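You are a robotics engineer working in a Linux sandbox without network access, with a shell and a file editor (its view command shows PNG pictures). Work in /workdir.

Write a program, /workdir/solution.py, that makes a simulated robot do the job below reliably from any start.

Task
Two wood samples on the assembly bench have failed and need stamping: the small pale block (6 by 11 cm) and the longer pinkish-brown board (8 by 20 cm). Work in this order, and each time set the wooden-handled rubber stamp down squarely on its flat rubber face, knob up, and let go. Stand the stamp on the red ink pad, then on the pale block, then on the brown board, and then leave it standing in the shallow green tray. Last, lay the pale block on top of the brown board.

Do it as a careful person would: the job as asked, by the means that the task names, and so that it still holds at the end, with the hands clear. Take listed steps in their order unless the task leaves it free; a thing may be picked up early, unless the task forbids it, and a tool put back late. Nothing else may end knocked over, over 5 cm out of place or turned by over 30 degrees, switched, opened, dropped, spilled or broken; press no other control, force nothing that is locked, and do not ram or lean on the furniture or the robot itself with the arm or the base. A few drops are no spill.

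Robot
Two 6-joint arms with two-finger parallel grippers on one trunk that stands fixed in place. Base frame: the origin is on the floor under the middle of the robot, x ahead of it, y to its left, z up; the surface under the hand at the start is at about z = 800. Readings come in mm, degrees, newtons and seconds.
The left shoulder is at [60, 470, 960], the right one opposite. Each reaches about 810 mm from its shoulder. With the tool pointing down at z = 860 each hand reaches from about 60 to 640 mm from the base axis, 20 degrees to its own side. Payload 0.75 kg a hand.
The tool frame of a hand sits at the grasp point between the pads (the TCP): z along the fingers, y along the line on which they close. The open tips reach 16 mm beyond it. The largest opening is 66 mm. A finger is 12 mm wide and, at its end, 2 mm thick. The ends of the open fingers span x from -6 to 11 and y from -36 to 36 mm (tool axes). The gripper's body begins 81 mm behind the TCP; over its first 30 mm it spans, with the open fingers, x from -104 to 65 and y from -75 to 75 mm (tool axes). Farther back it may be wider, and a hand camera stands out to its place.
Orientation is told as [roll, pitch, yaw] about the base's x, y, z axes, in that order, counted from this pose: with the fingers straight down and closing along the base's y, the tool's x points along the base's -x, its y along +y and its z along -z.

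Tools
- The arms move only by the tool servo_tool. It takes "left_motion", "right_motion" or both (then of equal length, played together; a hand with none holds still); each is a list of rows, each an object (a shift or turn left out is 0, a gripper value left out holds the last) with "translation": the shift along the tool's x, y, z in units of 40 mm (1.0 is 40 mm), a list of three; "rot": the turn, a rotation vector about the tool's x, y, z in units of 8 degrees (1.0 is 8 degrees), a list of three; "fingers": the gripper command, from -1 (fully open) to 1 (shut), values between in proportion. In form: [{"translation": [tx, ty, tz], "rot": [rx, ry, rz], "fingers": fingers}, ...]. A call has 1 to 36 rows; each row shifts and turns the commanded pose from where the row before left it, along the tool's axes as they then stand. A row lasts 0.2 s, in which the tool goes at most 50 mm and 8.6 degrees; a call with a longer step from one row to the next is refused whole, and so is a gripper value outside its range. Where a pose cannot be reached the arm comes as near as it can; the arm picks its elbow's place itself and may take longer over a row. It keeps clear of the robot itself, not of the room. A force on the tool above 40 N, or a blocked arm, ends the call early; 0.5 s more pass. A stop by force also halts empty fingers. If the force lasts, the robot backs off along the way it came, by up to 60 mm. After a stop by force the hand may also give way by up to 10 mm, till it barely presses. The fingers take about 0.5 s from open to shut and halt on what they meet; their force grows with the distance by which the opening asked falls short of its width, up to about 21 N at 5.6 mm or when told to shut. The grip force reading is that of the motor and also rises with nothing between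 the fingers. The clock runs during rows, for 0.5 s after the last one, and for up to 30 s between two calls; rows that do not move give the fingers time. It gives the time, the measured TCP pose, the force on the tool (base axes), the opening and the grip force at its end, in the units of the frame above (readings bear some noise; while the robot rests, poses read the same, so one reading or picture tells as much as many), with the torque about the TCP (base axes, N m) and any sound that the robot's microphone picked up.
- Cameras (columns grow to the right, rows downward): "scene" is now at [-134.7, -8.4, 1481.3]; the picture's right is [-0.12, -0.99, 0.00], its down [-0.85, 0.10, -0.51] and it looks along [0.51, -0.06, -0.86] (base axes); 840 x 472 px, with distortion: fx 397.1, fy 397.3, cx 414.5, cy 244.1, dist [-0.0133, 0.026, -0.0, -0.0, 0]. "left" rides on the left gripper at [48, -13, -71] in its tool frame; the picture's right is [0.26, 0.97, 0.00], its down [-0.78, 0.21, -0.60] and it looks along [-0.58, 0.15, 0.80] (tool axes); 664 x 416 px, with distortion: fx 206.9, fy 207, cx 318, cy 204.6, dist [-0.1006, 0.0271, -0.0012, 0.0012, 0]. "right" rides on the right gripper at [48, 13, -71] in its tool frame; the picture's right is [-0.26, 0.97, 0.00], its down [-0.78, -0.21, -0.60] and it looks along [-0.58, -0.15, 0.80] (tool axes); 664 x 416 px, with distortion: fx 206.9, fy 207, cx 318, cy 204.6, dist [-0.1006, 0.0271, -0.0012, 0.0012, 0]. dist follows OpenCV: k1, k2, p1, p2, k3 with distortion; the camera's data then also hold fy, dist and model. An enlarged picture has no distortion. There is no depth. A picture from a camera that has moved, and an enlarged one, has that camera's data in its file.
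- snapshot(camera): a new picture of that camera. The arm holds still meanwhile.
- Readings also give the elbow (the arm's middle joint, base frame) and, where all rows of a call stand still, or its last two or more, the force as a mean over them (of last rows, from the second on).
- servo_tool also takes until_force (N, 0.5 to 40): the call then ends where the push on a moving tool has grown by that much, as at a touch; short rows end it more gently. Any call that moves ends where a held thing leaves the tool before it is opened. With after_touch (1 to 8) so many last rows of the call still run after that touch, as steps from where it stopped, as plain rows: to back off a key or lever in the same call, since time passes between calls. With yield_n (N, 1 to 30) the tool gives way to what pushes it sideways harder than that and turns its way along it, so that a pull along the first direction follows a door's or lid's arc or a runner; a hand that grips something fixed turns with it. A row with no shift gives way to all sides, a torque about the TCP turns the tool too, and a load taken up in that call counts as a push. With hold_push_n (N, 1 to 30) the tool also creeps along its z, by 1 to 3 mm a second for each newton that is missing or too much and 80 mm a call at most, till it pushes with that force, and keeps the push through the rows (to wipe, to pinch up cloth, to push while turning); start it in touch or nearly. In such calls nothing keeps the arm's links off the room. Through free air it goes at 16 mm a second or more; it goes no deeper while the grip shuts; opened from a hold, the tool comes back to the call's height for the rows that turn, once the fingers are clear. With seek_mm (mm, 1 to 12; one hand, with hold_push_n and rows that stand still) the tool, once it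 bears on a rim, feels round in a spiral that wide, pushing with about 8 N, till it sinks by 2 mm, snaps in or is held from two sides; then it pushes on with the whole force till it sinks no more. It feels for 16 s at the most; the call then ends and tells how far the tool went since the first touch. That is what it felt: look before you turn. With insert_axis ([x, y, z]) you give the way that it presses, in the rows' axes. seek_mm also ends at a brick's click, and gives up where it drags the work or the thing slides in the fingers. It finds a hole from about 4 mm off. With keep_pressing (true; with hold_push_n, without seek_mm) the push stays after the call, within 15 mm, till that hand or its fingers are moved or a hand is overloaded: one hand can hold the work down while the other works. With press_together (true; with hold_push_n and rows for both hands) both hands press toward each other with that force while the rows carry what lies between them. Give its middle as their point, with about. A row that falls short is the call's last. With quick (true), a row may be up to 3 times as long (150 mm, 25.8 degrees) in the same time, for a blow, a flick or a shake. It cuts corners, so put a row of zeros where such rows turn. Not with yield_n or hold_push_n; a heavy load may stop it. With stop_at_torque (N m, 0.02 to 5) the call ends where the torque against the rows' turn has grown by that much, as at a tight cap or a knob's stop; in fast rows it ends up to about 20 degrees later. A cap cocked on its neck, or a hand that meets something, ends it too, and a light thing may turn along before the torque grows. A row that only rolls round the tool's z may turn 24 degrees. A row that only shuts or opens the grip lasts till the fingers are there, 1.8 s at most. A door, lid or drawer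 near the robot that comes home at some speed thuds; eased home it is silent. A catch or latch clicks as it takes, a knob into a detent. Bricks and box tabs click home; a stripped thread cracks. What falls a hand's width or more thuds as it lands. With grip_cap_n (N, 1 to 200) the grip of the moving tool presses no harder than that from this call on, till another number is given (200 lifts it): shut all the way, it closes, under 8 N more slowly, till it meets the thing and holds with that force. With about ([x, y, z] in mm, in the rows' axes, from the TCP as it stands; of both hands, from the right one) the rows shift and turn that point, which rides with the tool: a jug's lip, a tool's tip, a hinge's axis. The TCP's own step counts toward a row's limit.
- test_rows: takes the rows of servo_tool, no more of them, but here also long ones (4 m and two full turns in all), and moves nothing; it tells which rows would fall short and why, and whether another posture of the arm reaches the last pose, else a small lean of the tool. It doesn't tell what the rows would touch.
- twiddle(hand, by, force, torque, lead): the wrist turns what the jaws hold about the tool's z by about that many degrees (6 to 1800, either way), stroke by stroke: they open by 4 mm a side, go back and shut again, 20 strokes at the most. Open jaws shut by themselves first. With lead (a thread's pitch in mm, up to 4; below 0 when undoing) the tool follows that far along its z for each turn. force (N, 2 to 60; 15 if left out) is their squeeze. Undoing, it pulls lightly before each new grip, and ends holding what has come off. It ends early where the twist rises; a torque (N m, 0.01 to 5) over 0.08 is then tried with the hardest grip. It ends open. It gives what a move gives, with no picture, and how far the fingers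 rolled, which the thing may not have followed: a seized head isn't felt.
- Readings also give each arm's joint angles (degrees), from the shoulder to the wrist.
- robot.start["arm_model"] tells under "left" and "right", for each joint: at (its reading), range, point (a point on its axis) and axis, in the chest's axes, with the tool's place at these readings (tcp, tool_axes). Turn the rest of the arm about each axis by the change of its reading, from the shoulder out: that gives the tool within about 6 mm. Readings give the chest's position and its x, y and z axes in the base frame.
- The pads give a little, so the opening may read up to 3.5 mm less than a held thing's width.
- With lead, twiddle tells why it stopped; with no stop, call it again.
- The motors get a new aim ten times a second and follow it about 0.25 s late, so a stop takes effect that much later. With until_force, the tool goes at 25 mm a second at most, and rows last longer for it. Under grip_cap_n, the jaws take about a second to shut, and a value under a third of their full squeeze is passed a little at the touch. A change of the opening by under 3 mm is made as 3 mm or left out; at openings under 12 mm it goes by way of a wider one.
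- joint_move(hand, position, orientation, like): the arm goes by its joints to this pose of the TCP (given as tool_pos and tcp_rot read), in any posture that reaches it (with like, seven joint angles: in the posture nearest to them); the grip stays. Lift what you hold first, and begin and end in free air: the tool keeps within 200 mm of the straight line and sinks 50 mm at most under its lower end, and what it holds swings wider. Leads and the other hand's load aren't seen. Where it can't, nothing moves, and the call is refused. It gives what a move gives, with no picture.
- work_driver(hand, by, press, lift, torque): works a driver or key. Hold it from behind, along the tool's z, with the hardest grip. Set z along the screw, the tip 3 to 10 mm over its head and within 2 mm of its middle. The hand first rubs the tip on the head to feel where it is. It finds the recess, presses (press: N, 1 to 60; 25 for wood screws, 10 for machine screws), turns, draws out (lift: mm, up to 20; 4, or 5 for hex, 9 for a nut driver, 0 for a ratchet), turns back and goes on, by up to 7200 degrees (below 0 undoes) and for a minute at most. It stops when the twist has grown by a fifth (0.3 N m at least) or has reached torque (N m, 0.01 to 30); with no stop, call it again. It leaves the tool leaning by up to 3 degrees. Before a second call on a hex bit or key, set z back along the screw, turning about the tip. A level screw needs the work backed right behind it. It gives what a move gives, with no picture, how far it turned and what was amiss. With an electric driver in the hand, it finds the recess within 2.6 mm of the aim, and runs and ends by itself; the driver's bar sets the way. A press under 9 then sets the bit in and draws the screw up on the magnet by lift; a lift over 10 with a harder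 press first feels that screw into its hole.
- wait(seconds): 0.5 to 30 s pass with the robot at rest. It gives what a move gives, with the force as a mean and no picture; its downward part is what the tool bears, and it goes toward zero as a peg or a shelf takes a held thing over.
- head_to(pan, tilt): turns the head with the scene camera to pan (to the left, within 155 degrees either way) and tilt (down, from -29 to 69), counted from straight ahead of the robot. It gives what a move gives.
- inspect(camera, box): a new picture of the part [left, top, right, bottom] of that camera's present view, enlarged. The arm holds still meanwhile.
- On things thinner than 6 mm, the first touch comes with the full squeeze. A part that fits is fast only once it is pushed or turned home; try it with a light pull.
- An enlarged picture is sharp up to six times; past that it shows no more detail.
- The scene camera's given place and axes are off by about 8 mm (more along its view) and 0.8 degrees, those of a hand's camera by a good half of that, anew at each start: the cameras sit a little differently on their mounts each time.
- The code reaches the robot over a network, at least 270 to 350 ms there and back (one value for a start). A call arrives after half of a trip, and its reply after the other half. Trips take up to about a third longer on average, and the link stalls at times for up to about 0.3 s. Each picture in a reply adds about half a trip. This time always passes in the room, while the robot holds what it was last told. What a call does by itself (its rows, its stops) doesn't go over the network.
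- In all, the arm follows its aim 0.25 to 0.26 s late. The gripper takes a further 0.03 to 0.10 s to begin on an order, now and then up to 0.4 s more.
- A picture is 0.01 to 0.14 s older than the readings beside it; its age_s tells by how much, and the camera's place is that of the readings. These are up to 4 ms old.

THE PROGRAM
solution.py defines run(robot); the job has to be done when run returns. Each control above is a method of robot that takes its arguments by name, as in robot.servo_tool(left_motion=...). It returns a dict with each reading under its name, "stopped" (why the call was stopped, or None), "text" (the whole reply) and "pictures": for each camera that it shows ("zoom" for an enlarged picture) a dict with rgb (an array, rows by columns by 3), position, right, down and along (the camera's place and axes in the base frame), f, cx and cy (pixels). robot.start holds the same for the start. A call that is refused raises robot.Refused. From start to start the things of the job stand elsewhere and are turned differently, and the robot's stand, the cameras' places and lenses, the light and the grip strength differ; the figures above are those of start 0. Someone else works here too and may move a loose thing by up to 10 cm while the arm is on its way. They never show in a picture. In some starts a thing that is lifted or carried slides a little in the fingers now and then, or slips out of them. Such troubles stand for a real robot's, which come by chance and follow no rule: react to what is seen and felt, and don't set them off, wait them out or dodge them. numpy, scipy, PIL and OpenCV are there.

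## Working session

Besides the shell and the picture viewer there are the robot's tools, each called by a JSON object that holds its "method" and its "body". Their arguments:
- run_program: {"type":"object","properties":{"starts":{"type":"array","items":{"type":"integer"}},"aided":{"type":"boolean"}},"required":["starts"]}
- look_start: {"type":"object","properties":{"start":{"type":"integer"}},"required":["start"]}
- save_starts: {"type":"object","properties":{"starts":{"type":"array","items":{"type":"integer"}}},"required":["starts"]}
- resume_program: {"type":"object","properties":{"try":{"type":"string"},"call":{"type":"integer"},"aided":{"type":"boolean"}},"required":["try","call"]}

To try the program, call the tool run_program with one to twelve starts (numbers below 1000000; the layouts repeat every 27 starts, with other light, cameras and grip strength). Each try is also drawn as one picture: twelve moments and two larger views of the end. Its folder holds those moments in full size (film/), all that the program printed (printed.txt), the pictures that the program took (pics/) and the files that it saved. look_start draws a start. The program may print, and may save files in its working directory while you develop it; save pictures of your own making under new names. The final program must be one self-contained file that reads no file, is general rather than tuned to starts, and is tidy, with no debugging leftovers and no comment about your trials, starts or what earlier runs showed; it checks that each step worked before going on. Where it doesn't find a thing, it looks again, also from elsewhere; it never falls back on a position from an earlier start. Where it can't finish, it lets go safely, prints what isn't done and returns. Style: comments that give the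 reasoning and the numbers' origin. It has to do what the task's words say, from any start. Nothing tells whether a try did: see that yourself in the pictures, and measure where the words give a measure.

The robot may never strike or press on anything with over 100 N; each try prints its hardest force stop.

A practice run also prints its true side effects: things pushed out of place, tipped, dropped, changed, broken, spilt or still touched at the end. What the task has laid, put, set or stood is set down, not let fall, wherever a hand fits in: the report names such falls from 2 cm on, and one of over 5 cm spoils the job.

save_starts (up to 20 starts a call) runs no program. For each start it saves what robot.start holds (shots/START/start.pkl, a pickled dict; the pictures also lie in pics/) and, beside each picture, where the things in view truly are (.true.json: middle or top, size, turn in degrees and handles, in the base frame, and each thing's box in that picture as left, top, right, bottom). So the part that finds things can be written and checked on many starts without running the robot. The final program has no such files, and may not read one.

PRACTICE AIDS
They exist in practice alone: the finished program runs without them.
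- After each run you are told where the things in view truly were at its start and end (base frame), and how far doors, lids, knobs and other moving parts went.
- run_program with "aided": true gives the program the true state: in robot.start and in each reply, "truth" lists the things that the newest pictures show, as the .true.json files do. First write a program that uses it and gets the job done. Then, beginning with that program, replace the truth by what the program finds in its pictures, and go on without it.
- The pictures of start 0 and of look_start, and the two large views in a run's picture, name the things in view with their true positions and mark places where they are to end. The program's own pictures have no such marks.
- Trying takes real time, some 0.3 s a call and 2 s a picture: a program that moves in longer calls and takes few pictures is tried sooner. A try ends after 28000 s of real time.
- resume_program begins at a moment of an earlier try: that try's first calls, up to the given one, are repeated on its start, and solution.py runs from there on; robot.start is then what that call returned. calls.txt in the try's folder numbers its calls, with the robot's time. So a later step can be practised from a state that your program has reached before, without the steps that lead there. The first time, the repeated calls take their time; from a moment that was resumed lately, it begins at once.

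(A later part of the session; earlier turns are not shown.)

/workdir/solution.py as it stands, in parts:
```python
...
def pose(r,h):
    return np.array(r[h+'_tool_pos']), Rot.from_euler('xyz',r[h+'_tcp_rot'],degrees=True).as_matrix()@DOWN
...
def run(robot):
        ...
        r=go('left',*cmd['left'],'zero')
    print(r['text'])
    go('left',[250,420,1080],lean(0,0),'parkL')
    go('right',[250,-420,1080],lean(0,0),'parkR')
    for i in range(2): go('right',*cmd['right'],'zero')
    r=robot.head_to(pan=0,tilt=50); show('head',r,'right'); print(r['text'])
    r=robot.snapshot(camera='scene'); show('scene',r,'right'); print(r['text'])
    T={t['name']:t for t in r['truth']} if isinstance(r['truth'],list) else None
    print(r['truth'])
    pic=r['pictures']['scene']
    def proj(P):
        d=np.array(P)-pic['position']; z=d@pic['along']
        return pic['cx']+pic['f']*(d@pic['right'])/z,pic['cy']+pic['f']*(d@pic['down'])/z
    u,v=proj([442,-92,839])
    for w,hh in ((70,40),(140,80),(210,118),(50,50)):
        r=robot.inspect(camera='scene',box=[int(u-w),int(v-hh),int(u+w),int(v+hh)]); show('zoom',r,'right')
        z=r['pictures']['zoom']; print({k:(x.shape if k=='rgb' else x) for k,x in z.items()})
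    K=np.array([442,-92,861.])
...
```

{"method": "run_program", "body": {"starts": [0], "aided": true}}

```text
start 0: the program crashed; ended at 13 s after 9 calls; force stops 0; side effects: none; picture: runs/003_start0/film.png
truly, at the start (base frame, mm): rubber stamp middle [442.0, -92.0, 839.0], turned 95.0 degrees; ink pad top [581.0, -81.0, 814.0], turned 2.0 degrees; ash test piece middle [333.0, 106.0, 809.0], turned -125.0 degrees; walnut sample board middle [293.0, -185.0, 815.0], turned -90.0 degrees; kit tray top [494.0, -225.0, 804.0], turned 91.0 degrees; ink pad middle [580.0, -45.0, 808.0], turned 2.0 degrees; kit tray middle [494.0, -225.0, 815.0], turned 91.0 degrees; moisture meter power button middle [570.0, 348.0, 836.0], slid to -0.0 (shut 0.0, open 5.0); moisture meter middle [570.0, 370.0, 814.0], turned 0.0 degrees; palm sander run button middle [738.0, 90.0, 900.0], slid to -0.0 (shut 0.0, open 5.0); sander battery middle [780.0, 90.0, 934.0], turned -90.0 degrees; stool leg middle [500.0, -470.0, 814.0], turned -90.0 degrees
truly, at the end (base frame, mm): rubber stamp middle [442.0, -92.0, 839.0], turned 95.0 degrees; ink pad top [581.0, -81.0, 814.0], turned 2.0 degrees; ash test piece middle [333.0, 106.0, 809.0], turned -125.0 degrees; walnut sample board middle [293.0, -185.0, 815.0], turned -90.0 degrees; kit tray top [494.0, -225.0, 804.0], turned 91.0 degrees; stool leg middle [500.0, -470.0, 814.0], turned -90.0 degrees; carpenter pencil middle [475.0, 577.0, 803.0], turned -92.0 degrees; stool leg middle [550.0, -470.0, 814.0], turned -90.0 degrees; moisture meter power button middle [570.0, 348.0, 836.0], slid to -0.0 (shut 0.0, open 5.0); kit tray middle [494.0, -225.0, 815.0], turned 91.0 degrees; moisture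 meter middle [570.0, 370.0, 814.0], turned 0.0 degrees; clamps drawer middle [390.0, -435.0, 668.0], slid to 0.0 (shut 0.0, open 312.0); stool leg middle [600.0, -470.0, 814.0], turned -90.0 degrees
truly, parts that move: moisture meter power button slides from 0 (shut) to 5 (open) mm: -0 at the start, -0 to -0 on the way, -0 at the end; palm sander run button slides from 0 (shut) to 5 (open) mm: -0 at the start, -0 to -0 on the way, -0 at the end; clamps drawer slides from 0 (shut) to 312 (open) mm: 0 at the start, 0 to 0 on the way, 0 at the end

right_tool_pos: [296.6, -193.7, 1113.1]
right_tcp_rot: [-0.4, 0.4, 0.1]
right_ft_force: [2.3, 3.0, 4.3]
right_mean force: [2.43, 3.38, 3.73]
right_wrist_torque: [-0.22, 0.07, -0.03]
right_gripper_width: 66.0
right_grip_force: 0.1
right_joint angles: [49.4, 2.2, 0.0, 77.2, 0.0, 101.2, 49.3]
right_elbow: [106.1, -415.9, 1257.0]
left joints allow a turn about the tool's z of: [220.0, -120.0]
chest position: [0.1, 0.1, 960.0]
chest axes: [[1.0, 0.0, 0.0], [0.0, 1.0, 0.0], [0.0, 0.0, 1.0]]
head pan, tilt: [-6.7, 59.3]
parkL t 6.4 pos [ 253.2  418.6 1078.3] err [ 3.2 -1.4 -1.7] [-0.5 -0.   0.1] F [8.3, -4.3, 3.5] w 66.0 None []
parkR t 8.9 pos [ 250.9 -419.7 1079.5] err [ 0.9  0.3 -0.5] [ 0.2  0.4 -0. ] F [9.5, 3.9, 7.8] w 66.0 None []
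zero t 9.9 pos [ 250.5 -420.5 1079.1] err [ 0.5 -0.5 -0.9] [ 0.2  0.5 -0.1] F [9.8, 4.8, 7.5] w 66.0 None []
zero t 11.0 pos [ 250.4 -420.6 1079. ] err [ 0.4 -0.6 -1. ] [ 0.2  0.5 -0.2] F [8.9, 4.3, 7.9] w 66.0 None []
head t 12.4 pos [ 250.3 -420.6 1078.8] err [ 0.3 -0.6 -1.2] [ 0.2  0.5 -0.2] F [8.0, 2.8, 5.3] w 66.0 None []
clock: 12.4
left_tool_pos: [251.9, 419.3, 1078.2]
left_tcp_rot: [-0.7, 0.3, 0.0]
left_ft_force: [6.8, -2.9, 2.5]
left_wrist_torque: [0.0, -0.33, 0.05]
left_gripper_width: 66.0
left_grip_force: 0.1
left_joint angles: [14.1, -30.3, 0.0, 114.8, 0.7, 95.6, 14.1]
left_elbow: [-37.1, 494.0, 1249.1]
right_tool_pos: [250.3, -420.6, 1078.8]
right_tcp_rot: [0.2, 0.5, -0.2]
right_ft_force: [8.0, 2.8, 5.3]
right_wrist_torque: [-0.16, 0.27, -0.06]
right_gripper_width: 66.0
right_grip_force: 0.0
right_joint angles: [14.2, -30.4, 0.0, 114.7, 0.4, 96.1, 14.3]
right_elbow: [-37.1, -495.0, 1249.1]
chest position: [0.1, 0.1, 960.0]
chest axes: [[1.0, 0.0, 0.0], [0.0, 1.0, 0.0], [0.0, 0.0, 1.0]]
head pan, tilt: [-0.1, 49.9]
Traceback (most recent call last):
  File "solution.py", line 35, in run
    r=robot.snapshot(camera='scene'); show('scene',r,'right'); print(r['text'])
                                      ~~~~^^^^^^^^^^^^^^^^^^^
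  File "solution.py", line 21, in show
    p,R=pose(r,h)
        ~~~~^^^^^
  File "solution.py", line 5, in pose
    return np.array(r[h+'_tool_pos']), Rot.from_euler('xyz',r[h+'_tcp_rot'],degrees=True).as_matrix()@DOWN
                    ~^^^^^^^^^^^^^^^
KeyError: 'right_tool_pos'
```

```bash
cd /workdir; head -c 2500 runs/003_start0/printed.txt; ls runs/003_start0; python3 - <<'E'
s=open('solution.py').read()
s=s.replace("""        p,R=pose(r,h)
        print(tag""","""        if h+'_tool_pos' not in r:
            log.append((tag,r)); print(tag,list(r)); return
        p,R=pose(r,h)
        print(tag""").replace("    print(r['text'])\n","").replace("; print(r['text'])","").replace("    print(r['truth'])\n","")
open('solution.py','w').write(s)
E
```

```text
zero t 0.9 pos [338.1 105.8 988.4] err [0.  0.  0.1] [0. 0. 0.] F [-0.2, 1.3, -0.8] w 66.0 None []
zero t 1.9 pos [338.1 105.8 988.4] err [0.  0.  0.1] [0. 0. 0.] F [-0.5, 1.0, -0.4] w 66.0 None []
zero t 3.0 pos [338.1 105.7 988.4] err [ 0.  -0.1  0.1] [0. 0. 0.] F [-0.8, 0.1, -0.9] w 66.0 None []
clock: 3.0
left_tool_pos: [338.1, 105.7, 988.4]
left_tcp_rot: [0.6, 0.4, 0.0]
left_ft_force: [-0.8, 0.1, -0.9]
left_mean force: [-0.75, 1.04, -0.35]
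left_wrist_torque: [0.04, 0.03, 0.04]
left_gripper_width: 66.0
left_grip_force: 0.1
left_joint angles: [52.6, 20.9, 0.0, 75.0, 0.0, 84.8, 52.6]
left_elbow: [158.8, 341.0, 1219.0]
right_tool_pos: [296.6, -193.7, 1113.1]
right_tcp_rot: [-0.4, 0.4, 0.1]
right_ft_force: [2.3, 3.0, 4.3]
right_mean force: [2.43, 3.38, 3.73]
right_wrist_torque: [-0.22, 0.07, -0.03]
right_gripper_width: 66.0
right_grip_force: 0.1
right_joint angles: [49.4, 2.2, 0.0, 77.2, 0.0, 101.2, 49.3]
right_elbow: [106.1, -415.9, 1257.0]
left joints allow a turn about the tool's z of: [220.0, -120.0]
chest position: [0.1, 0.1, 960.0]
chest axes: [[1.0, 0.0, 0.0], [0.0, 1.0, 0.0], [0.0, 0.0, 1.0]]
head pan, tilt: [-6.7, 59.3]
parkL t 6.4 pos [ 253.2  418.6 1078.3] err [ 3.2 -1.4 -1.7] [-0.5 -0.   0.1] F [8.3, -4.3, 3.5] w 66.0 None []
parkR t 8.9 pos [ 250.9 -419.7 1079.5] err [ 0.9  0.3 -0.5] [ 0.2  0.4 -0. ] F [9.5, 3.9, 7.8] w 66.0 None []
zero t 9.9 pos [ 250.5 -420.5 1079.1] err [ 0.5 -0.5 -0.9] [ 0.2  0.5 -0.1] F [9.8, 4.8, 7.5] w 66.0 None []
zero t 11.0 pos [ 250.4 -420.6 1079. ] err [ 0.4 -0.6 -1. ] [ 0.2  0.5 -0.2] F [8.9, 4.3, 7.9] w 66.0 None []
head t 12.4 pos [ 250.3 -420.6 1078.8] err [ 0.3 -0.6 -1.2] [ 0.2  0.5 -0.2] F [8.0, 2.8, 5.3] w 66.0 None []
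clock: 12.4
left_tool_pos: [251.9, 419.3, 1078.2]
left_tcp_rot: [-0.7, 0.3, 0.0]
left_ft_force: [6.8, -2.9, 2.5]
left_wrist_torque: [0.0, -0.33, 0.05]
left_gripper_width: 66.0
left_grip_force: 0.1
left_joint angles: [14.1, -30.3, 0.0, 114.8, 0.7, 95.6, 14.1]
left_elbow: [-37.1, 494.0, 1249.1]
right_tool_pos: [250.3, -420.6, 1078.8]
right_tcp_rot: [0.2, 0.5, -0.2]
right_ft_force: [8.0, 2.8, 5.3]
right_wrist_torque: [-0.16, 0.27, -0.06]
right_gripper_width: 66.0
right_grip_force: 0.0
right_joint angles: [14.2, -30.4, 0.0, 114.7, 0.4, 96.1, 14.3]
right_elbow: [-37.1, -495.0, 1249.1]
chest position: [0.1, 0.1, 960.0]
chest axes: [[1.0, 0.0, 0.0], [0.0, 1.0, 0.0], [0.0, 0.0, 1.0]]
head pan, tilt: [-0.1, 49.9]
Traceback (most recent call last):
film
film.png
pics
printed.txt
solution.py
```

{"method": "run_program", "body": {"starts": [0], "aided": true}}

```text
start 0: the program ran to its end; ended at 28 s after 25 calls; force stops 0; side effects: none; picture: runs/004_start0/film.png
truly, at the start (base frame, mm): rubber stamp middle [442.0, -92.0, 839.0], turned 95.0 degrees; ink pad top [581.0, -81.0, 814.0], turned 2.0 degrees; ash test piece middle [333.0, 106.0, 809.0], turned -125.0 degrees; walnut sample board middle [293.0, -185.0, 815.0], turned -90.0 degrees; kit tray top [494.0, -225.0, 804.0], turned 91.0 degrees; ink pad middle [580.0, -45.0, 808.0], turned 2.0 degrees; kit tray middle [494.0, -225.0, 815.0], turned 91.0 degrees; moisture meter power button middle [570.0, 348.0, 836.0], slid to -0.0 (shut 0.0, open 5.0); moisture meter middle [570.0, 370.0, 814.0], turned 0.0 degrees; palm sander run button middle [738.0, 90.0, 900.0], slid to -0.0 (shut 0.0, open 5.0); sander battery middle [780.0, 90.0, 934.0], turned -90.0 degrees; stool leg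 middle [500.0, -470.0, 814.0], turned -90.0 degrees
truly, at the end (base frame, mm): rubber stamp middle [442.0, -92.0, 839.0], turned 95.0 degrees; ink pad top [581.0, -81.0, 814.0], turned 2.0 degrees; ash test piece middle [333.0, 106.0, 809.0], turned -125.0 degrees; walnut sample board middle [293.0, -185.0, 815.0], turned -90.0 degrees; kit tray top [494.0, -225.0, 804.0], turned 91.0 degrees; kit tray middle [494.0, -225.0, 815.0], turned 91.0 degrees; ink pad middle [580.0, -45.0, 808.0], turned 2.0 degrees; palm sander run button middle [738.0, 90.0, 900.0], slid to -0.0 (shut 0.0, open 5.0); stool leg middle [500.0, -470.0, 814.0], turned -90.0 degrees; stool leg middle [550.0, -470.0, 814.0], turned -90.0 degrees; carpenter pencil middle [475.0, 577.0, 803.0], turned -92.0 degrees; upturned stool seat middle [820.0, -190.0, 828.0], turned -90.0 degrees; moisture meter power button middle [570.0, 348.0, 836.0], slid to -0.0 (shut 0.0, open 5.0); sander battery middle [780.0, 90.0, 934.0], turned -90.0 degrees; palm sander pad middle [780.0, 90.0, 806.0], turned to 0.0 degrees (shut 0.0, open 360.0); palm sander middle [807.0, 90.0, 863.0], turned -90.0 degrees
truly, parts that move: moisture meter power button slides from 0 (shut) to 5 (open) mm: -0 at the start, -0 to -0 on the way, -0 at the end; palm sander run button slides from 0 (shut) to 5 (open) mm: -0 at the start, -0 to -0 on the way, -0 at the end; palm sander pad turns from 0 (shut) to 360 (open) degrees: 0 at the start, 0 to 0 on the way, 0 at the end
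y([ 6.413e-01, -5.000e-04, -7.673e-01]), 'f': 2353.4, 'cx': 173.8, 'cy': 279.3, 'age_s': 0.113, 'rgb': (475, 840, 3)}
zoom ['stopped', 'text', '2.96 times; it has an f, cx and cy of its own', 'truth', 'pictures']
{'position': array([-123.4,   -0. , 1493.9]), 'right': array([-8.e-04, -1.e+00,  0.e+00]), 'down': array([-7.673e-01,  6.000e-04, -6.413e-01]), 'along': array([ 6.413e-01, -5.000e-04, -7.673e-01]), 'f': 1176.7, 'cx': 296.6, 'cy': 258.2, 'age_s': 0.118, 'rgb': (475, 840, 3)}
zoom ['stopped', 'text', '2.00 times; it has an f, cx and cy of its own', 'truth', 'pictures']
{'position': array([-123.4,   -0. , 1493.9]), 'right': array([-8.e-04, -1.e+00,  0.e+00]), 'down': array([-7.673e-01,  6.000e-04, -6.413e-01]), 'along': array([ 6.413e-01, -5.000e-04, -7.673e-01]), 'f': 793.1, 'cx': 337.0, 'cy': 251.3, 'age_s': 0.135, 'rgb': (475, 840, 3)}
zoom ['stopped', 'text', '4.74 times; it has an f, cx and cy of its own', 'truth', 'pictures']
{'position': array([-123.4,   -0. , 1493.9]), 'right': array([-8.e-04, -1.e+00,  0.e+00]), 'down': array([-7.673e-01,  6.000e-04, -6.413e-01]), 'along': array([ 6.413e-01, -5.000e-04, -7.673e-01]), 'f': 1882.7, 'cx': 223.0, 'cy': 270.9, 'age_s': 0.133, 'rgb': (475, 840, 3)}
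near45_0_120 t 18.6 pos [442.  -94.  981.9] err [ 0.  -2.   0.9] [ 0.   0.1 -0.6] F [-20.7, -20.8, -8.6] w 66.0 None []
snap ['stopped', 'text', 'taken', 'truth', 'pictures']
near45_0_60 t 20.4 pos [444.7 -90.9 926. ] err [2.7 1.1 5. ] [ 0.2 -0.1 -0.5] F [5.1, 4.3, 5.8] w 66.0 None []
snap ['stopped', 'text', 'taken', 'truth', 'pictures']
near45_40_120 t 23.0 pos [ 388.2 -145.   944.4] err [ 0.7  1.5 -8.5] [-1.1  1.1 -0.2] F [11.5, 10.2, -1.2] w 66.0 None []
snap ['stopped', 'text', 'taken', 'truth', 'pictures']
near45_40_60 t 24.9 pos [ 411.8 -122.6  909.4] err [-2.9 -3.3  2.4] [-0.4  0.3 -0.3] F [-10.0, -8.8, 1.5] w 66.0 None []
snap ['stopped', 'text', 'taken', 'truth', 'pictures']
near45_40_30 t 26.5 pos [ 425.5 -109.7  885.9] err [-2.9 -4.1  1.9] [-0.4  0.3 -0.3] F [-10.5, -8.5, 2.3] w 66.0 None []
snap ['stopped', 'text', 'taken', 'truth', 'pictures']
zoom ['stopped', 'text', '2.22 times; it has an f, cx and cy of its own', 'truth', 'pictures']
{'position': array([ 359.6, -157.8,  909.9]), 'right': array([-0.5398,  0.826 ,  0.1622]), 'down': array([0.2993, 0.0082, 0.9542]), 'along': array([ 0.7868,  0.5636, -0.2517]), 'f': 458.3, 'cx': 327.6, 'cy': 265.5, 'age_s': 0.12, 'rgb': (415, 664, 3)}
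scene ['stopped', 'text', 'taken', 'truth', 'pictures']
```

```bash
cd /workdir; ls runs/004_start0 runs/004_start0/pics | tr '\n' ' '; cat runs/004_start0/calls.txt | cut -c1-150 | head -30; cat > mont.py <<'E'
import sys
from PIL import Image
def mont(files,cols,out,scale=1):
    ims=[Image.open(f).convert('RGB') if isinstance(f,str) else Image.fromarray(f) for f in files]
    ims=[i.resize((int(i.width*scale),int(i.height*scale)),Image.LANCZOS) if scale!=1 else i for i in ims]
    w=max(i.width for i in ims);h=max(i.height for i in ims)
    M=Image.new('RGB',(w*cols,h*((len(ims)+cols-1)//cols)))
    for k,i in enumerate(ims): M.paste(i,((k%cols)*w,(k//cols)*h))
    M.save(out)
if __name__=='__main__': mont(sys.argv[3:],int(sys.argv[1]),'/tmp/m.png',float(sys.argv[2]))
E
python3 mont.py 2 1 $(ls runs/004_start0/pics/*.png | grep -v 000_ | head -4)
```

```text
runs/004_start0: calls.txt film film.png log.pkl pics printed.txt solution.py  runs/004_start0/pics: 000_left.json 000_left.png 000_right.json 000_right.png 000_scene.json 000_scene.png 011_scene.json 011_scene.png 012_zoom.json 012_zoom.png 013_zoom.json 013_zoom.png 014_zoom.json 014_zoom.png 015_zoom.json 015_zoom.png 018_right.json 018_right.png 020_right.json 020_right.png 022_right.json 022_right.png 025_right.json 025_right.png 027_right.json 027_right.png 028_zoom.json 028_zoom.png 029_scene.json 029_scene.png 1 0.9 s servo_tool
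2 1.9 s servo_tool
3 3.0 s servo_tool
4 6.4 s servo_tool
5 8.9 s servo_tool
6 9.9 s servo_tool
7 11.0 s servo_tool
8 12.4 s head_to
9 12.8 s snapshot
10 13.2 s inspect
11 13.7 s inspect
12 14.2 s inspect
13 14.7 s inspect
14 18.6 s servo_tool
15 19.0 s snapshot
16 20.4 s servo_tool
17 20.7 s snapshot
18 23.0 s servo_tool
19 23.3 s snapshot
20 24.9 s servo_tool
21 25.3 s snapshot
22 26.5 s servo_tool
23 26.9 s snapshot
24 27.4 s inspect
25 27.9 s snapshot
```

View /tmp/m.png

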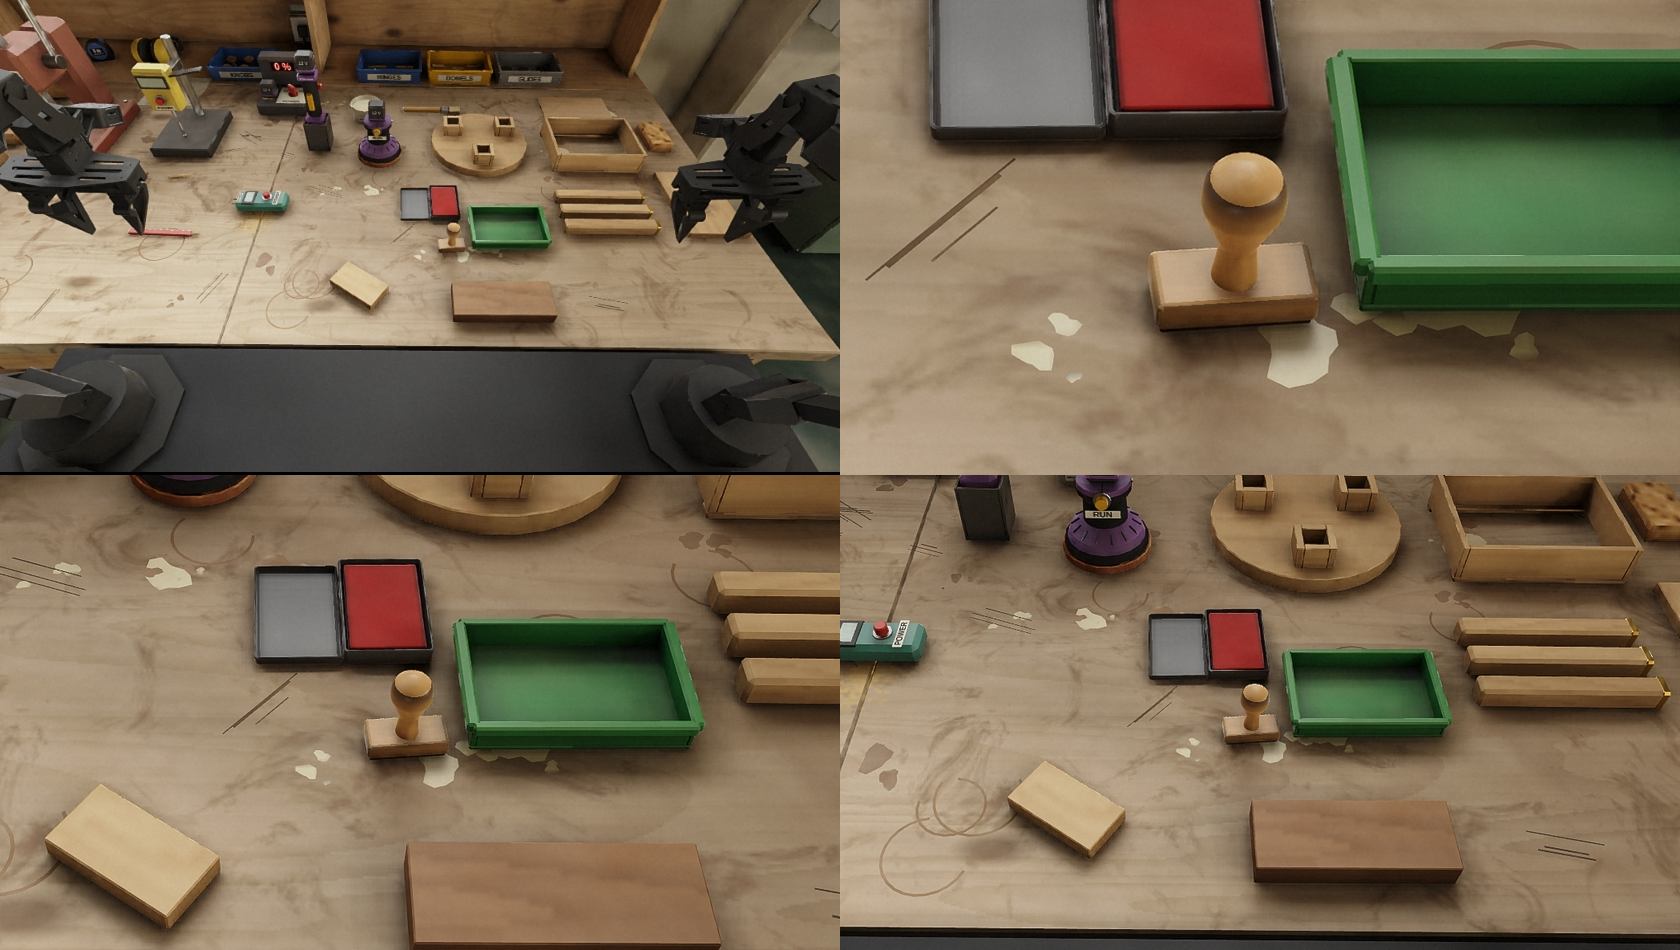

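```bash
cd /workdir; P=runs/004_start0/pics; python3 mont.py 2 1 $P/018_right.png $P/020_right.png $P/022_right.png $P/025_right.png $P/027_right.png $P/028_zoom.png; cut -c1-170 runs/004_start0/printed.txt | grep -v position
```

```text
zero t 0.9 pos [338.1 105.8 988.4] err [0.  0.  0.1] [0. 0. 0.] F [-0.2, 1.3, -0.8] w 66.0 None []
zero t 1.9 pos [338.1 105.8 988.4] err [0.  0.  0.1] [0. 0. 0.] F [-0.5, 1.0, -0.4] w 66.0 None []
zero t 3.0 pos [338.1 105.7 988.4] err [ 0.  -0.1  0.1] [0. 0. 0.] F [-0.8, 0.1, -0.9] w 66.0 None []
parkL t 6.4 pos [ 253.2  418.6 1078.3] err [ 3.2 -1.4 -1.7] [-0.5 -0.   0.1] F [8.3, -4.3, 3.5] w 66.0 None []
parkR t 8.9 pos [ 250.9 -419.7 1079.5] err [ 0.9  0.3 -0.5] [ 0.2  0.4 -0. ] F [9.5, 3.9, 7.8] w 66.0 None []
zero t 9.9 pos [ 250.5 -420.5 1079.1] err [ 0.5 -0.5 -0.9] [ 0.2  0.5 -0.1] F [9.8, 4.8, 7.5] w 66.0 None []
zero t 11.0 pos [ 250.4 -420.6 1079. ] err [ 0.4 -0.6 -1. ] [ 0.2  0.5 -0.2] F [8.9, 4.3, 7.9] w 66.0 None []
head t 12.4 pos [ 250.3 -420.6 1078.8] err [ 0.3 -0.6 -1.2] [ 0.2  0.5 -0.2] F [8.0, 2.8, 5.3] w 66.0 None []
scene ['stopped', 'text', 'taken', 'truth', 'pictures']
zoom ['stopped', 'text', '5.93 times; it has an f, cx and cy of its own', 'truth', 'pictures']
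zoom ['stopped', 'text', '2.96 times; it has an f, cx and cy of its own', 'truth', 'pictures']
zoom ['stopped', 'text', '2.00 times; it has an f, cx and cy of its own', 'truth', 'pictures']
zoom ['stopped', 'text', '4.74 times; it has an f, cx and cy of its own', 'truth', 'pictures']
near45_0_120 t 18.6 pos [442.  -94.  981.9] err [ 0.  -2.   0.9] [ 0.   0.1 -0.6] F [-20.7, -20.8, -8.6] w 66.0 None []
snap ['stopped', 'text', 'taken', 'truth', 'pictures']
near45_0_60 t 20.4 pos [444.7 -90.9 926. ] err [2.7 1.1 5. ] [ 0.2 -0.1 -0.5] F [5.1, 4.3, 5.8] w 66.0 None []
snap ['stopped', 'text', 'taken', 'truth', 'pictures']
near45_40_120 t 23.0 pos [ 388.2 -145.   944.4] err [ 0.7  1.5 -8.5] [-1.1  1.1 -0.2] F [11.5, 10.2, -1.2] w 66.0 None []
snap ['stopped', 'text', 'taken', 'truth', 'pictures']
near45_40_60 t 24.9 pos [ 411.8 -122.6  909.4] err [-2.9 -3.3  2.4] [-0.4  0.3 -0.3] F [-10.0, -8.8, 1.5] w 66.0 None []
snap ['stopped', 'text', 'taken', 'truth', 'pictures']
near45_40_30 t 26.5 pos [ 425.5 -109.7  885.9] err [-2.9 -4.1  1.9] [-0.4  0.3 -0.3] F [-10.5, -8.5, 2.3] w 66.0 None []
snap ['stopped', 'text', 'taken', 'truth', 'pictures']
zoom ['stopped', 'text', '2.22 times; it has an f, cx and cy of its own', 'truth', 'pictures']
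scene ['stopped', 'text', 'taken', 'truth', 'pictures']
```

View /tmp/m.png

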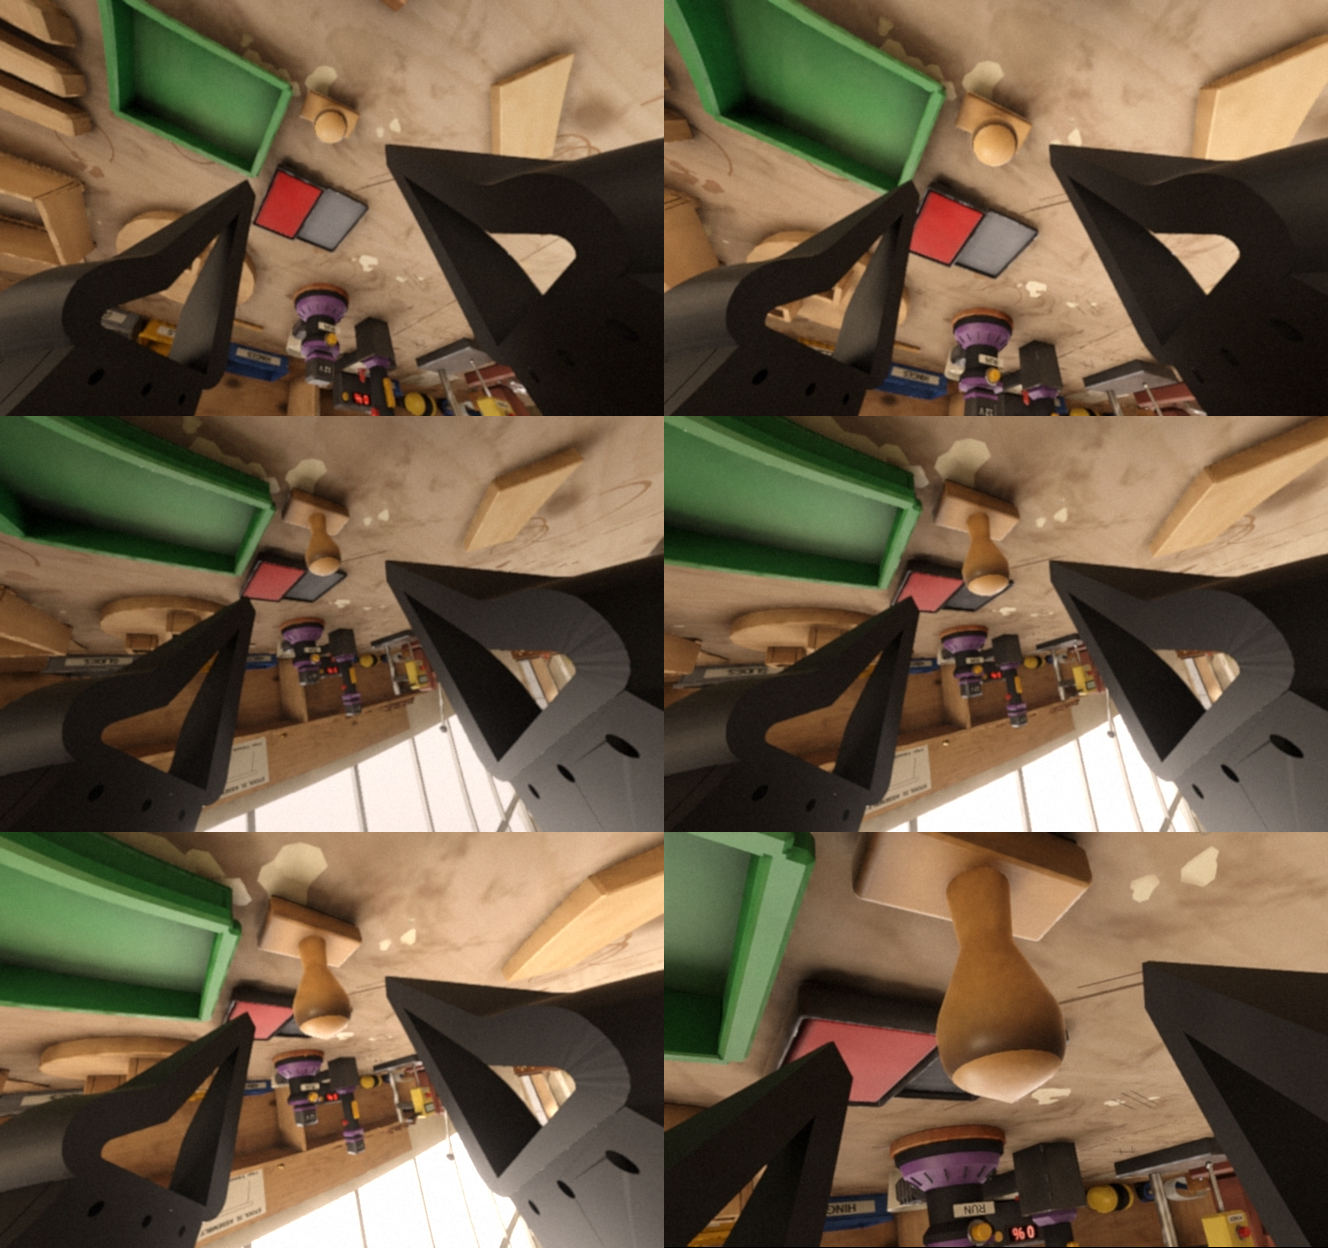

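```bash
mkdir -p /workdir/dev; cd /workdir; cat > dev/v0.py <<'E'
import numpy as np, cv2, pickle, time
from scipy.spatial.transform import Rotation as Rot
from scipy.optimize import least_squares
def rot(v): return Rot.from_rotvec(v,degrees=True).as_matrix()
class View:
    def __init__(s,pic):
        s.rgb=pic['rgb']; s.h,s.w=s.rgb.shape[:2]
        s.R=Rot.from_matrix(np.array([pic['right'],pic['down'],pic['along']]).T).as_matrix(); s.p=np.array(pic['position'],float)
        s.f=np.array([pic['f'],pic.get('fy',pic['f'])]); s.c=np.array([pic['cx'],pic['cy']]); s.k=np.array(pic.get('dist',np.zeros(5)),float)
    def pix(s,Q):
        z=np.maximum(Q[...,2],1e-3); x=Q[...,0]/z; y=Q[...,1]/z; r=np.minimum(x*x+y*y,9)
        k1,k2,p1,p2,k3=s.k; g=1+r*(k1+r*(k2+r*k3))
        return np.stack([x*g+2*p1*x*y+p2*(r+2*x*x),y*g+p1*(r+2*y*y)+2*p2*x*y],-1)*s.f+s.c
    def project(s,P): return s.pix((P-s.p)@s.R)
X0,Y0,NX,NY=150,-560,720,1200
def grid(z=800.):
    x,y=np.meshgrid(X0+np.arange(NX,dtype=np.float32),Y0+np.arange(NY,dtype=np.float32),indexing='ij')
    return np.stack([x,y,np.full_like(x,z)],-1)
def plan(v,img,G):
    uv=v.project(G).astype(np.float32)
    return cv2.remap(img,uv,None,cv2.INTER_LINEAR)
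def benchmask(v):
    L=np.log(cv2.GaussianBlur(v.rgb.astype(np.float32),(0,0),1)+8)
    rg=L[...,0]-L[...,1]; gb=L[...,1]-L[...,2]
    return (v.rgb.max(-1)>70)&(rg>-0.02)&(rg<0.35)&(gb>0)&(gb<0.45)
def grain(v,G,s1=1.2,s2=6):
    L=np.log(v.rgb.astype(np.float32).mean(-1)+8)
    m=cv2.erode(benchmask(v).astype(np.uint8),np.ones((5,5),np.uint8),borderValue=0).astype(np.float32)
    L=plan(v,L,G); m=(plan(v,m,G)>0.99).astype(np.float32)
    b=lambda a,s: cv2.GaussianBlur(a,(0,0),s)
    hp=b(L*m,s1)/(b(m,s1)+1e-4)-b(L*m,s2)/(b(m,s2)+1e-4)
    return np.tanh(hp/0.03)*m,m
def register(v,M,Mm,G,dbg=None):
    R0,p0=v.R.copy(),v.p.copy()
    for it,(rad,half,tol) in enumerate(((45,24,5),(10,20,1.5),(4,16,0.8))):
        H,Hm=grain(v,G)
        d=np.linalg.norm(G[...,:2]-v.p[:2],axis=-1); ok=d<2.6*(v.p[2]-800)
        P=[];U=[];S=[]
        for i in range(half+rad,NX-half-rad,16):
            for j in range(half+rad,NY-half-rad,16):
                if not ok[i,j] or Hm[i-half:i+half+1,j-half:j+half+1].mean()<0.7: continue
                c=cv2.matchTemplate(M[i-half-rad:i+half+rad+1,j-half-rad:j+half+rad+1],H[i-half:i+half+1,j-half:j+half+1],cv2.TM_CCORR_NORMED)
                _,mx,_,(b,a)=cv2.minMaxLoc(c)
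                if mx<0.4 or not(0<a<2*rad and 0<b<2*rad): continue
                da=0.5*(c[a-1,b]-c[a+1,b])/(c[a-1,b]-2*mx+c[a+1,b]); db=0.5*(c[a,b-1]-c[a,b+1])/(c[a,b-1]-2*mx+c[a,b+1])
                U.append(G[i,j]); P.append(G[i,j]+[a-rad+da,b-rad+db,0]); S.append(mx)
        P=np.array(P,float);U=np.array(U,float)
        if len(P)<8: return None
        rays=(U-v.p)@v.R
        if it==0:
            _,inl=cv2.findHomography(U[:,:2],P[:,:2],cv2.RANSAC,3.0); keep=inl.ravel()>0
        else: keep=np.ones(len(P),bool)
        def res(x,k):
            D=rays[k]@(rot(x[:3])@v.R).T; p=v.p+x[3:]
            return ((p+D*((800-p[2])/D[:,2:]))-P[k])[:,:2].ravel()
        x=least_squares(res,np.zeros(6),args=(keep,),loss='cauchy',f_scale=tol*.6).x
        e=np.linalg.norm(res(x,slice(None)).reshape(-1,2),axis=1)
        v.R=rot(x[:3])@v.R; v.p=v.p+x[3:]
        if dbg: print('  it',it,len(P),(e<tol).sum(),np.round(x,2),np.median(e).round(2))
    return Rot.from_matrix(v.R@R0.T).as_rotvec(degrees=True),v.p-p0,(e<tol).sum(),H
if __name__=='__main__':
    log=pickle.load(open('runs/004_start0/log.pkl','rb'))
    pics=[(t,k,p) for t,r in log for k,p in r.get('pictures',{}).items()]
    G=grid()
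    sv=View(pics[3][2]); M,Mm=grain(sv,G)
    out=[M]
    for t,k,p in pics:
        if k=='right':
            v=View(p); t0=time.time(); r=register(v,M,Mm,G,1); print(np.round(r[0],2),np.round(r[1],1),r[2],time.time()-t0); out.append(r[3])
    cv2.imwrite('/tmp/m.png',np.vstack([np.hstack([(o[:600,200:900]*127+128) for o in out[i:i+2]]) for i in (0,4)]).astype(np.uint8))
E
python3 dev/v0.py
```

```text
  it 0 588 477 [-2.35  0.21 -0.98  5.23  8.56 -2.98] 1.46
  it 1 612 325 [-0.06  0.08 -0.06  0.77  0.61 -0.01] 1.42
  it 2 518 122 [ 0.05  0.03  0.05  0.08 -0.53  0.15] 1.35
[-2.36  0.32 -0.99] [ 6.1  8.6 -2.8] 122 1.214524745941162
  it 0 469 411 [-2.48  0.27 -0.65  6.11  8.91 -2.12] 1.37
  it 1 466 276 [-0.    0.01 -0.01  0.61  0.32 -0.47] 1.26
  it 2 410 133 [ 0.02 -0.    0.01  0.1  -0.21 -0.08] 1.16
[-2.46  0.28 -0.64] [ 6.8  9.  -2.7] 133 1.0054819583892822
  it 0 283 215 [-1.97  0.72  1.09  5.54  9.28 -5.74] 1.38
  it 1 275 204 [-0.07 -0.02 -0.12 -0.06  0.8  -0.24] 0.91
  it 2 256 128 [ 0.03 -0.02  0.02 -0.05 -0.13 -0.06] 0.78
[-2.01  0.68  0.98] [ 5.4  9.9 -6. ] 128 0.7972595691680908
  it 0 176 121 [-1.93  1.04  1.43  6.4   8.53 -3.79] 1.87
  it 1 140 100 [-0.06 -0.24 -0.2  -0.48  1.45 -1.06] 0.76
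  it 2 125 71 [-0.01 -0.12 -0.1  -0.66  0.33 -0.23] 0.68
[-2.    0.69  1.13] [ 5.3 10.3 -5.1] 71 0.7903637886047363
  it 0 101 74 [-1.56  0.42  0.69  2.57  8.99 -5.26] 1.57
  it 1 73 67 [-0.58  0.27  0.11  0.93  1.13  1.52] 0.35
  it 2 75 57 [-0.03  0.07  0.01  0.2   0.17  0.11] 0.35
[-2.16  0.76  0.81] [ 3.7 10.3 -3.6] 57 0.6503884792327881
```

View /tmp/m.png

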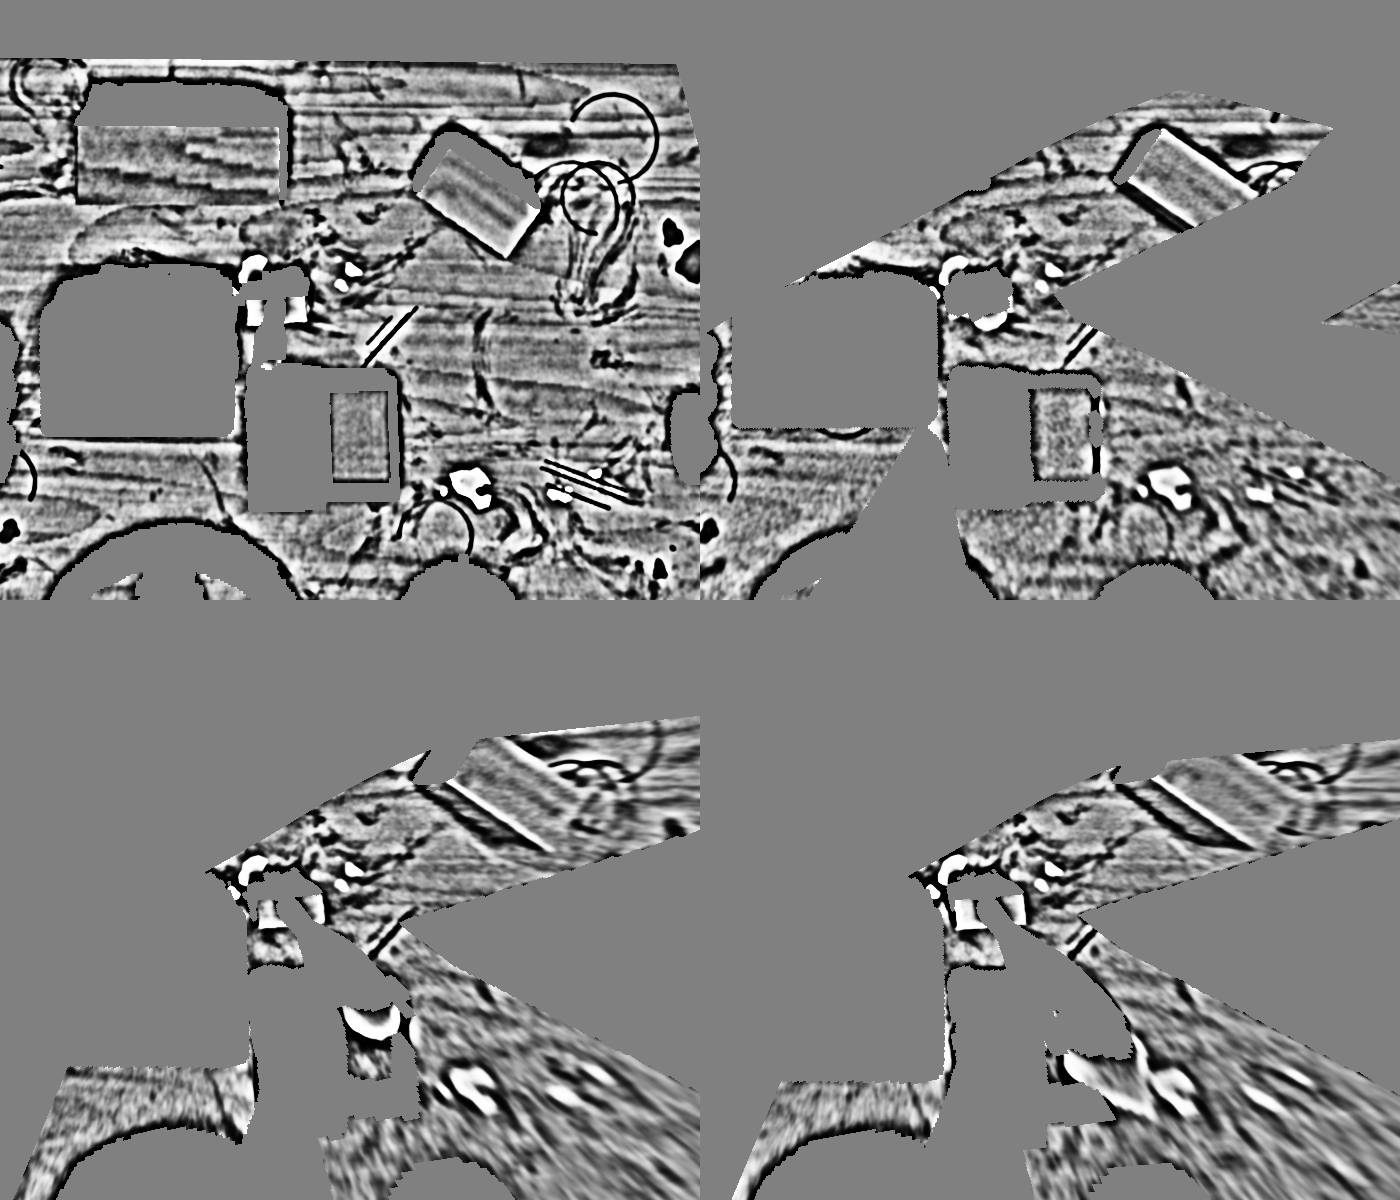

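```bash
cd /workdir; cat > dev/t1.py <<'E'
from v0 import *
log=pickle.load(open('runs/004_start0/log.pkl','rb'))
pics=[(t,k,p) for t,r in log for k,p in r.get('pictures',{}).items()]
st=pickle.load(open('shots/0/start.pkl','rb'))
G=grid()
def matches(v,M,rad,half):
    H,Hm=grain(v,G)
    d=np.linalg.norm(G[...,:2]-v.p[:2],axis=-1); ok=d<2.0*(v.p[2]-800)
    P=[];U=[]
    for i in range(half+rad,NX-half-rad,16):
        for j in range(half+rad,NY-half-rad,16):
            if not ok[i,j] or Hm[i-half:i+half+1,j-half:j+half+1].mean()<0.9: continue
            c=cv2.matchTemplate(M[i-half-rad:i+half+rad+1,j-half-rad:j+half+rad+1],H[i-half:i+half+1,j-half:j+half+1],cv2.TM_CCORR_NORMED)
            _,mx,_,(b,a)=cv2.minMaxLoc(c)
            if mx<0.5 or not(0<a<2*rad and 0<b<2*rad): continue
            da=0.5*(c[a-1,b]-c[a+1,b])/(c[a-1,b]-2*mx+c[a+1,b]); db=0.5*(c[a,b-1]-c[a,b+1])/(c[a,b-1]-2*mx+c[a,b+1])
            U.append(G[i,j]); P.append(G[i,j]+[a-rad+da,b-rad+db,0])
    return np.array(U,float),np.array(P,float)
def hit(p,D): return p+D*((800-p[2])/D[:,2:])
sv=View(pics[3][2]); M,Mm=grain(sv,G)
for p in [st['pictures']['left'],st['pictures']['right']]+[p for t,k,p in pics if k=='right']:
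    v=View(p); register(v,M,Mm,G)
    U,P=matches(v,M,5,16)
    def res(x): return (hit(v.p+x[3:6],(U-v.p)@rot(x[:3]).T)-hit(sv.p,(P-sv.p)@rot([x[6],x[7],0]).T))[:,:2].ravel()
    x=least_squares(res,np.zeros(8),loss='cauchy',f_scale=0.4).x
    e=np.linalg.norm(res(x).reshape(-1,2),axis=1)
    print(len(U),np.round(x,2),np.median(e).round(2), np.round(Rot.from_matrix(rot(x[:3])@v.R@View(p).R.T).as_rotvec(degrees=True),2),np.round(v.p+x[3:6]-View(p).p,1))
E
python3 dev/t1.py
```

```text
558 [ -0.65   0.26   0.13  -7.95 -10.64  -1.47  -1.04   0.43] 0.57 [ 1.75 -1.95  0.14] [-0.7 -8.6 -7.4]
512 [-0.37  0.7   0.45 -4.34 -7.02  0.73 -0.77  0.6 ] 0.76 [-2.56  0.3  -0.73] [ 1.6  1.2 -5.8]
380 [ -0.63   0.38   0.46  -1.77 -10.21   2.29  -1.03   0.19] 0.72 [-3.    0.69 -0.53] [ 4.3 -1.6 -0.6]
255 [ -0.46   0.36   0.44  -2.85 -10.82   2.02  -0.96   0.21] 0.58 [-2.92  0.63 -0.19] [ 4.  -1.8 -0.7]
109 [ -0.55   0.52   0.41  -1.56 -12.8    3.62  -1.04   0.2 ] 0.37 [-2.55  1.2   1.39] [ 3.9 -2.8 -2.4]
58 [ -0.11   0.26   0.17 -11.12  -4.32  -0.41  -0.46   0.66] 0.23 [-2.11  0.94  1.3 ] [-5.9  6.  -5.5]
44 [  0.35   0.29   0.68 -18.79  -5.03  -3.45  -0.64   1.18] 0.23 [-1.82  1.04  1.5 ] [-15.1   5.2  -7.1]
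```

```bash
cd /workdir; cat > dev/t2.py <<'E'
exec(open('dev/t1.py').read().split('sv=View')[0])
sv=View(pics[3][2]); sv.R=rot([-1.0,0.3,0])@sv.R; M,Mm=grain(sv,G)
ims=[]
for p in [st['pictures']['left'],st['pictures']['right']]+[p for t,k,p in pics if k=='right'][:2]:
    v=View(p); register(v,M,Mm,G)
    U,P=matches(v,M,5,16)
    def res(x): return (hit(v.p+x[3:6],(U-v.p)@rot(x[:3]).T)-hit(sv.p,(P-sv.p)@rot([x[6],x[7],0]).T))[:,:2].ravel()
    x=least_squares(res,np.zeros(8),loss='cauchy',f_scale=0.4).x
    E=res(x).reshape(-1,2); print(np.round(x,2),np.median(np.linalg.norm(E,axis=1)))
    im=v.rgb.copy()
    a=v.project(U); b=v.project(U+np.c_[E,0*E[:,0]])
    for s,t in zip(a,b):
        cv2.line(im,tuple(np.int32(s)),tuple(np.int32(s+(t-s)*12)),(0,0,255),1); cv2.circle(im,tuple(np.int32(s)),1,(255,0,0),-1)
    ims.append(im)
import sys; sys.path.insert(0,'.')
from mont import mont
mont(ims,2,'/tmp/m.png')
E
python3 dev/t2.py
```

```text
[-0.02  0.04  0.01 -1.07 -0.34 -0.21 -0.03  0.07] 0.5233375139353774
[ 0.11  0.24 -0.04 -2.78  1.64 -1.18  0.13  0.25] 0.7063430591377498
[ 0.04 -0.04 -0.05  0.93  0.78  0.12  0.08 -0.06] 0.6993085167283837
[ 0.02 -0.03 -0.03  1.36  0.43  0.2   0.05 -0.07] 0.5210728512430114
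```

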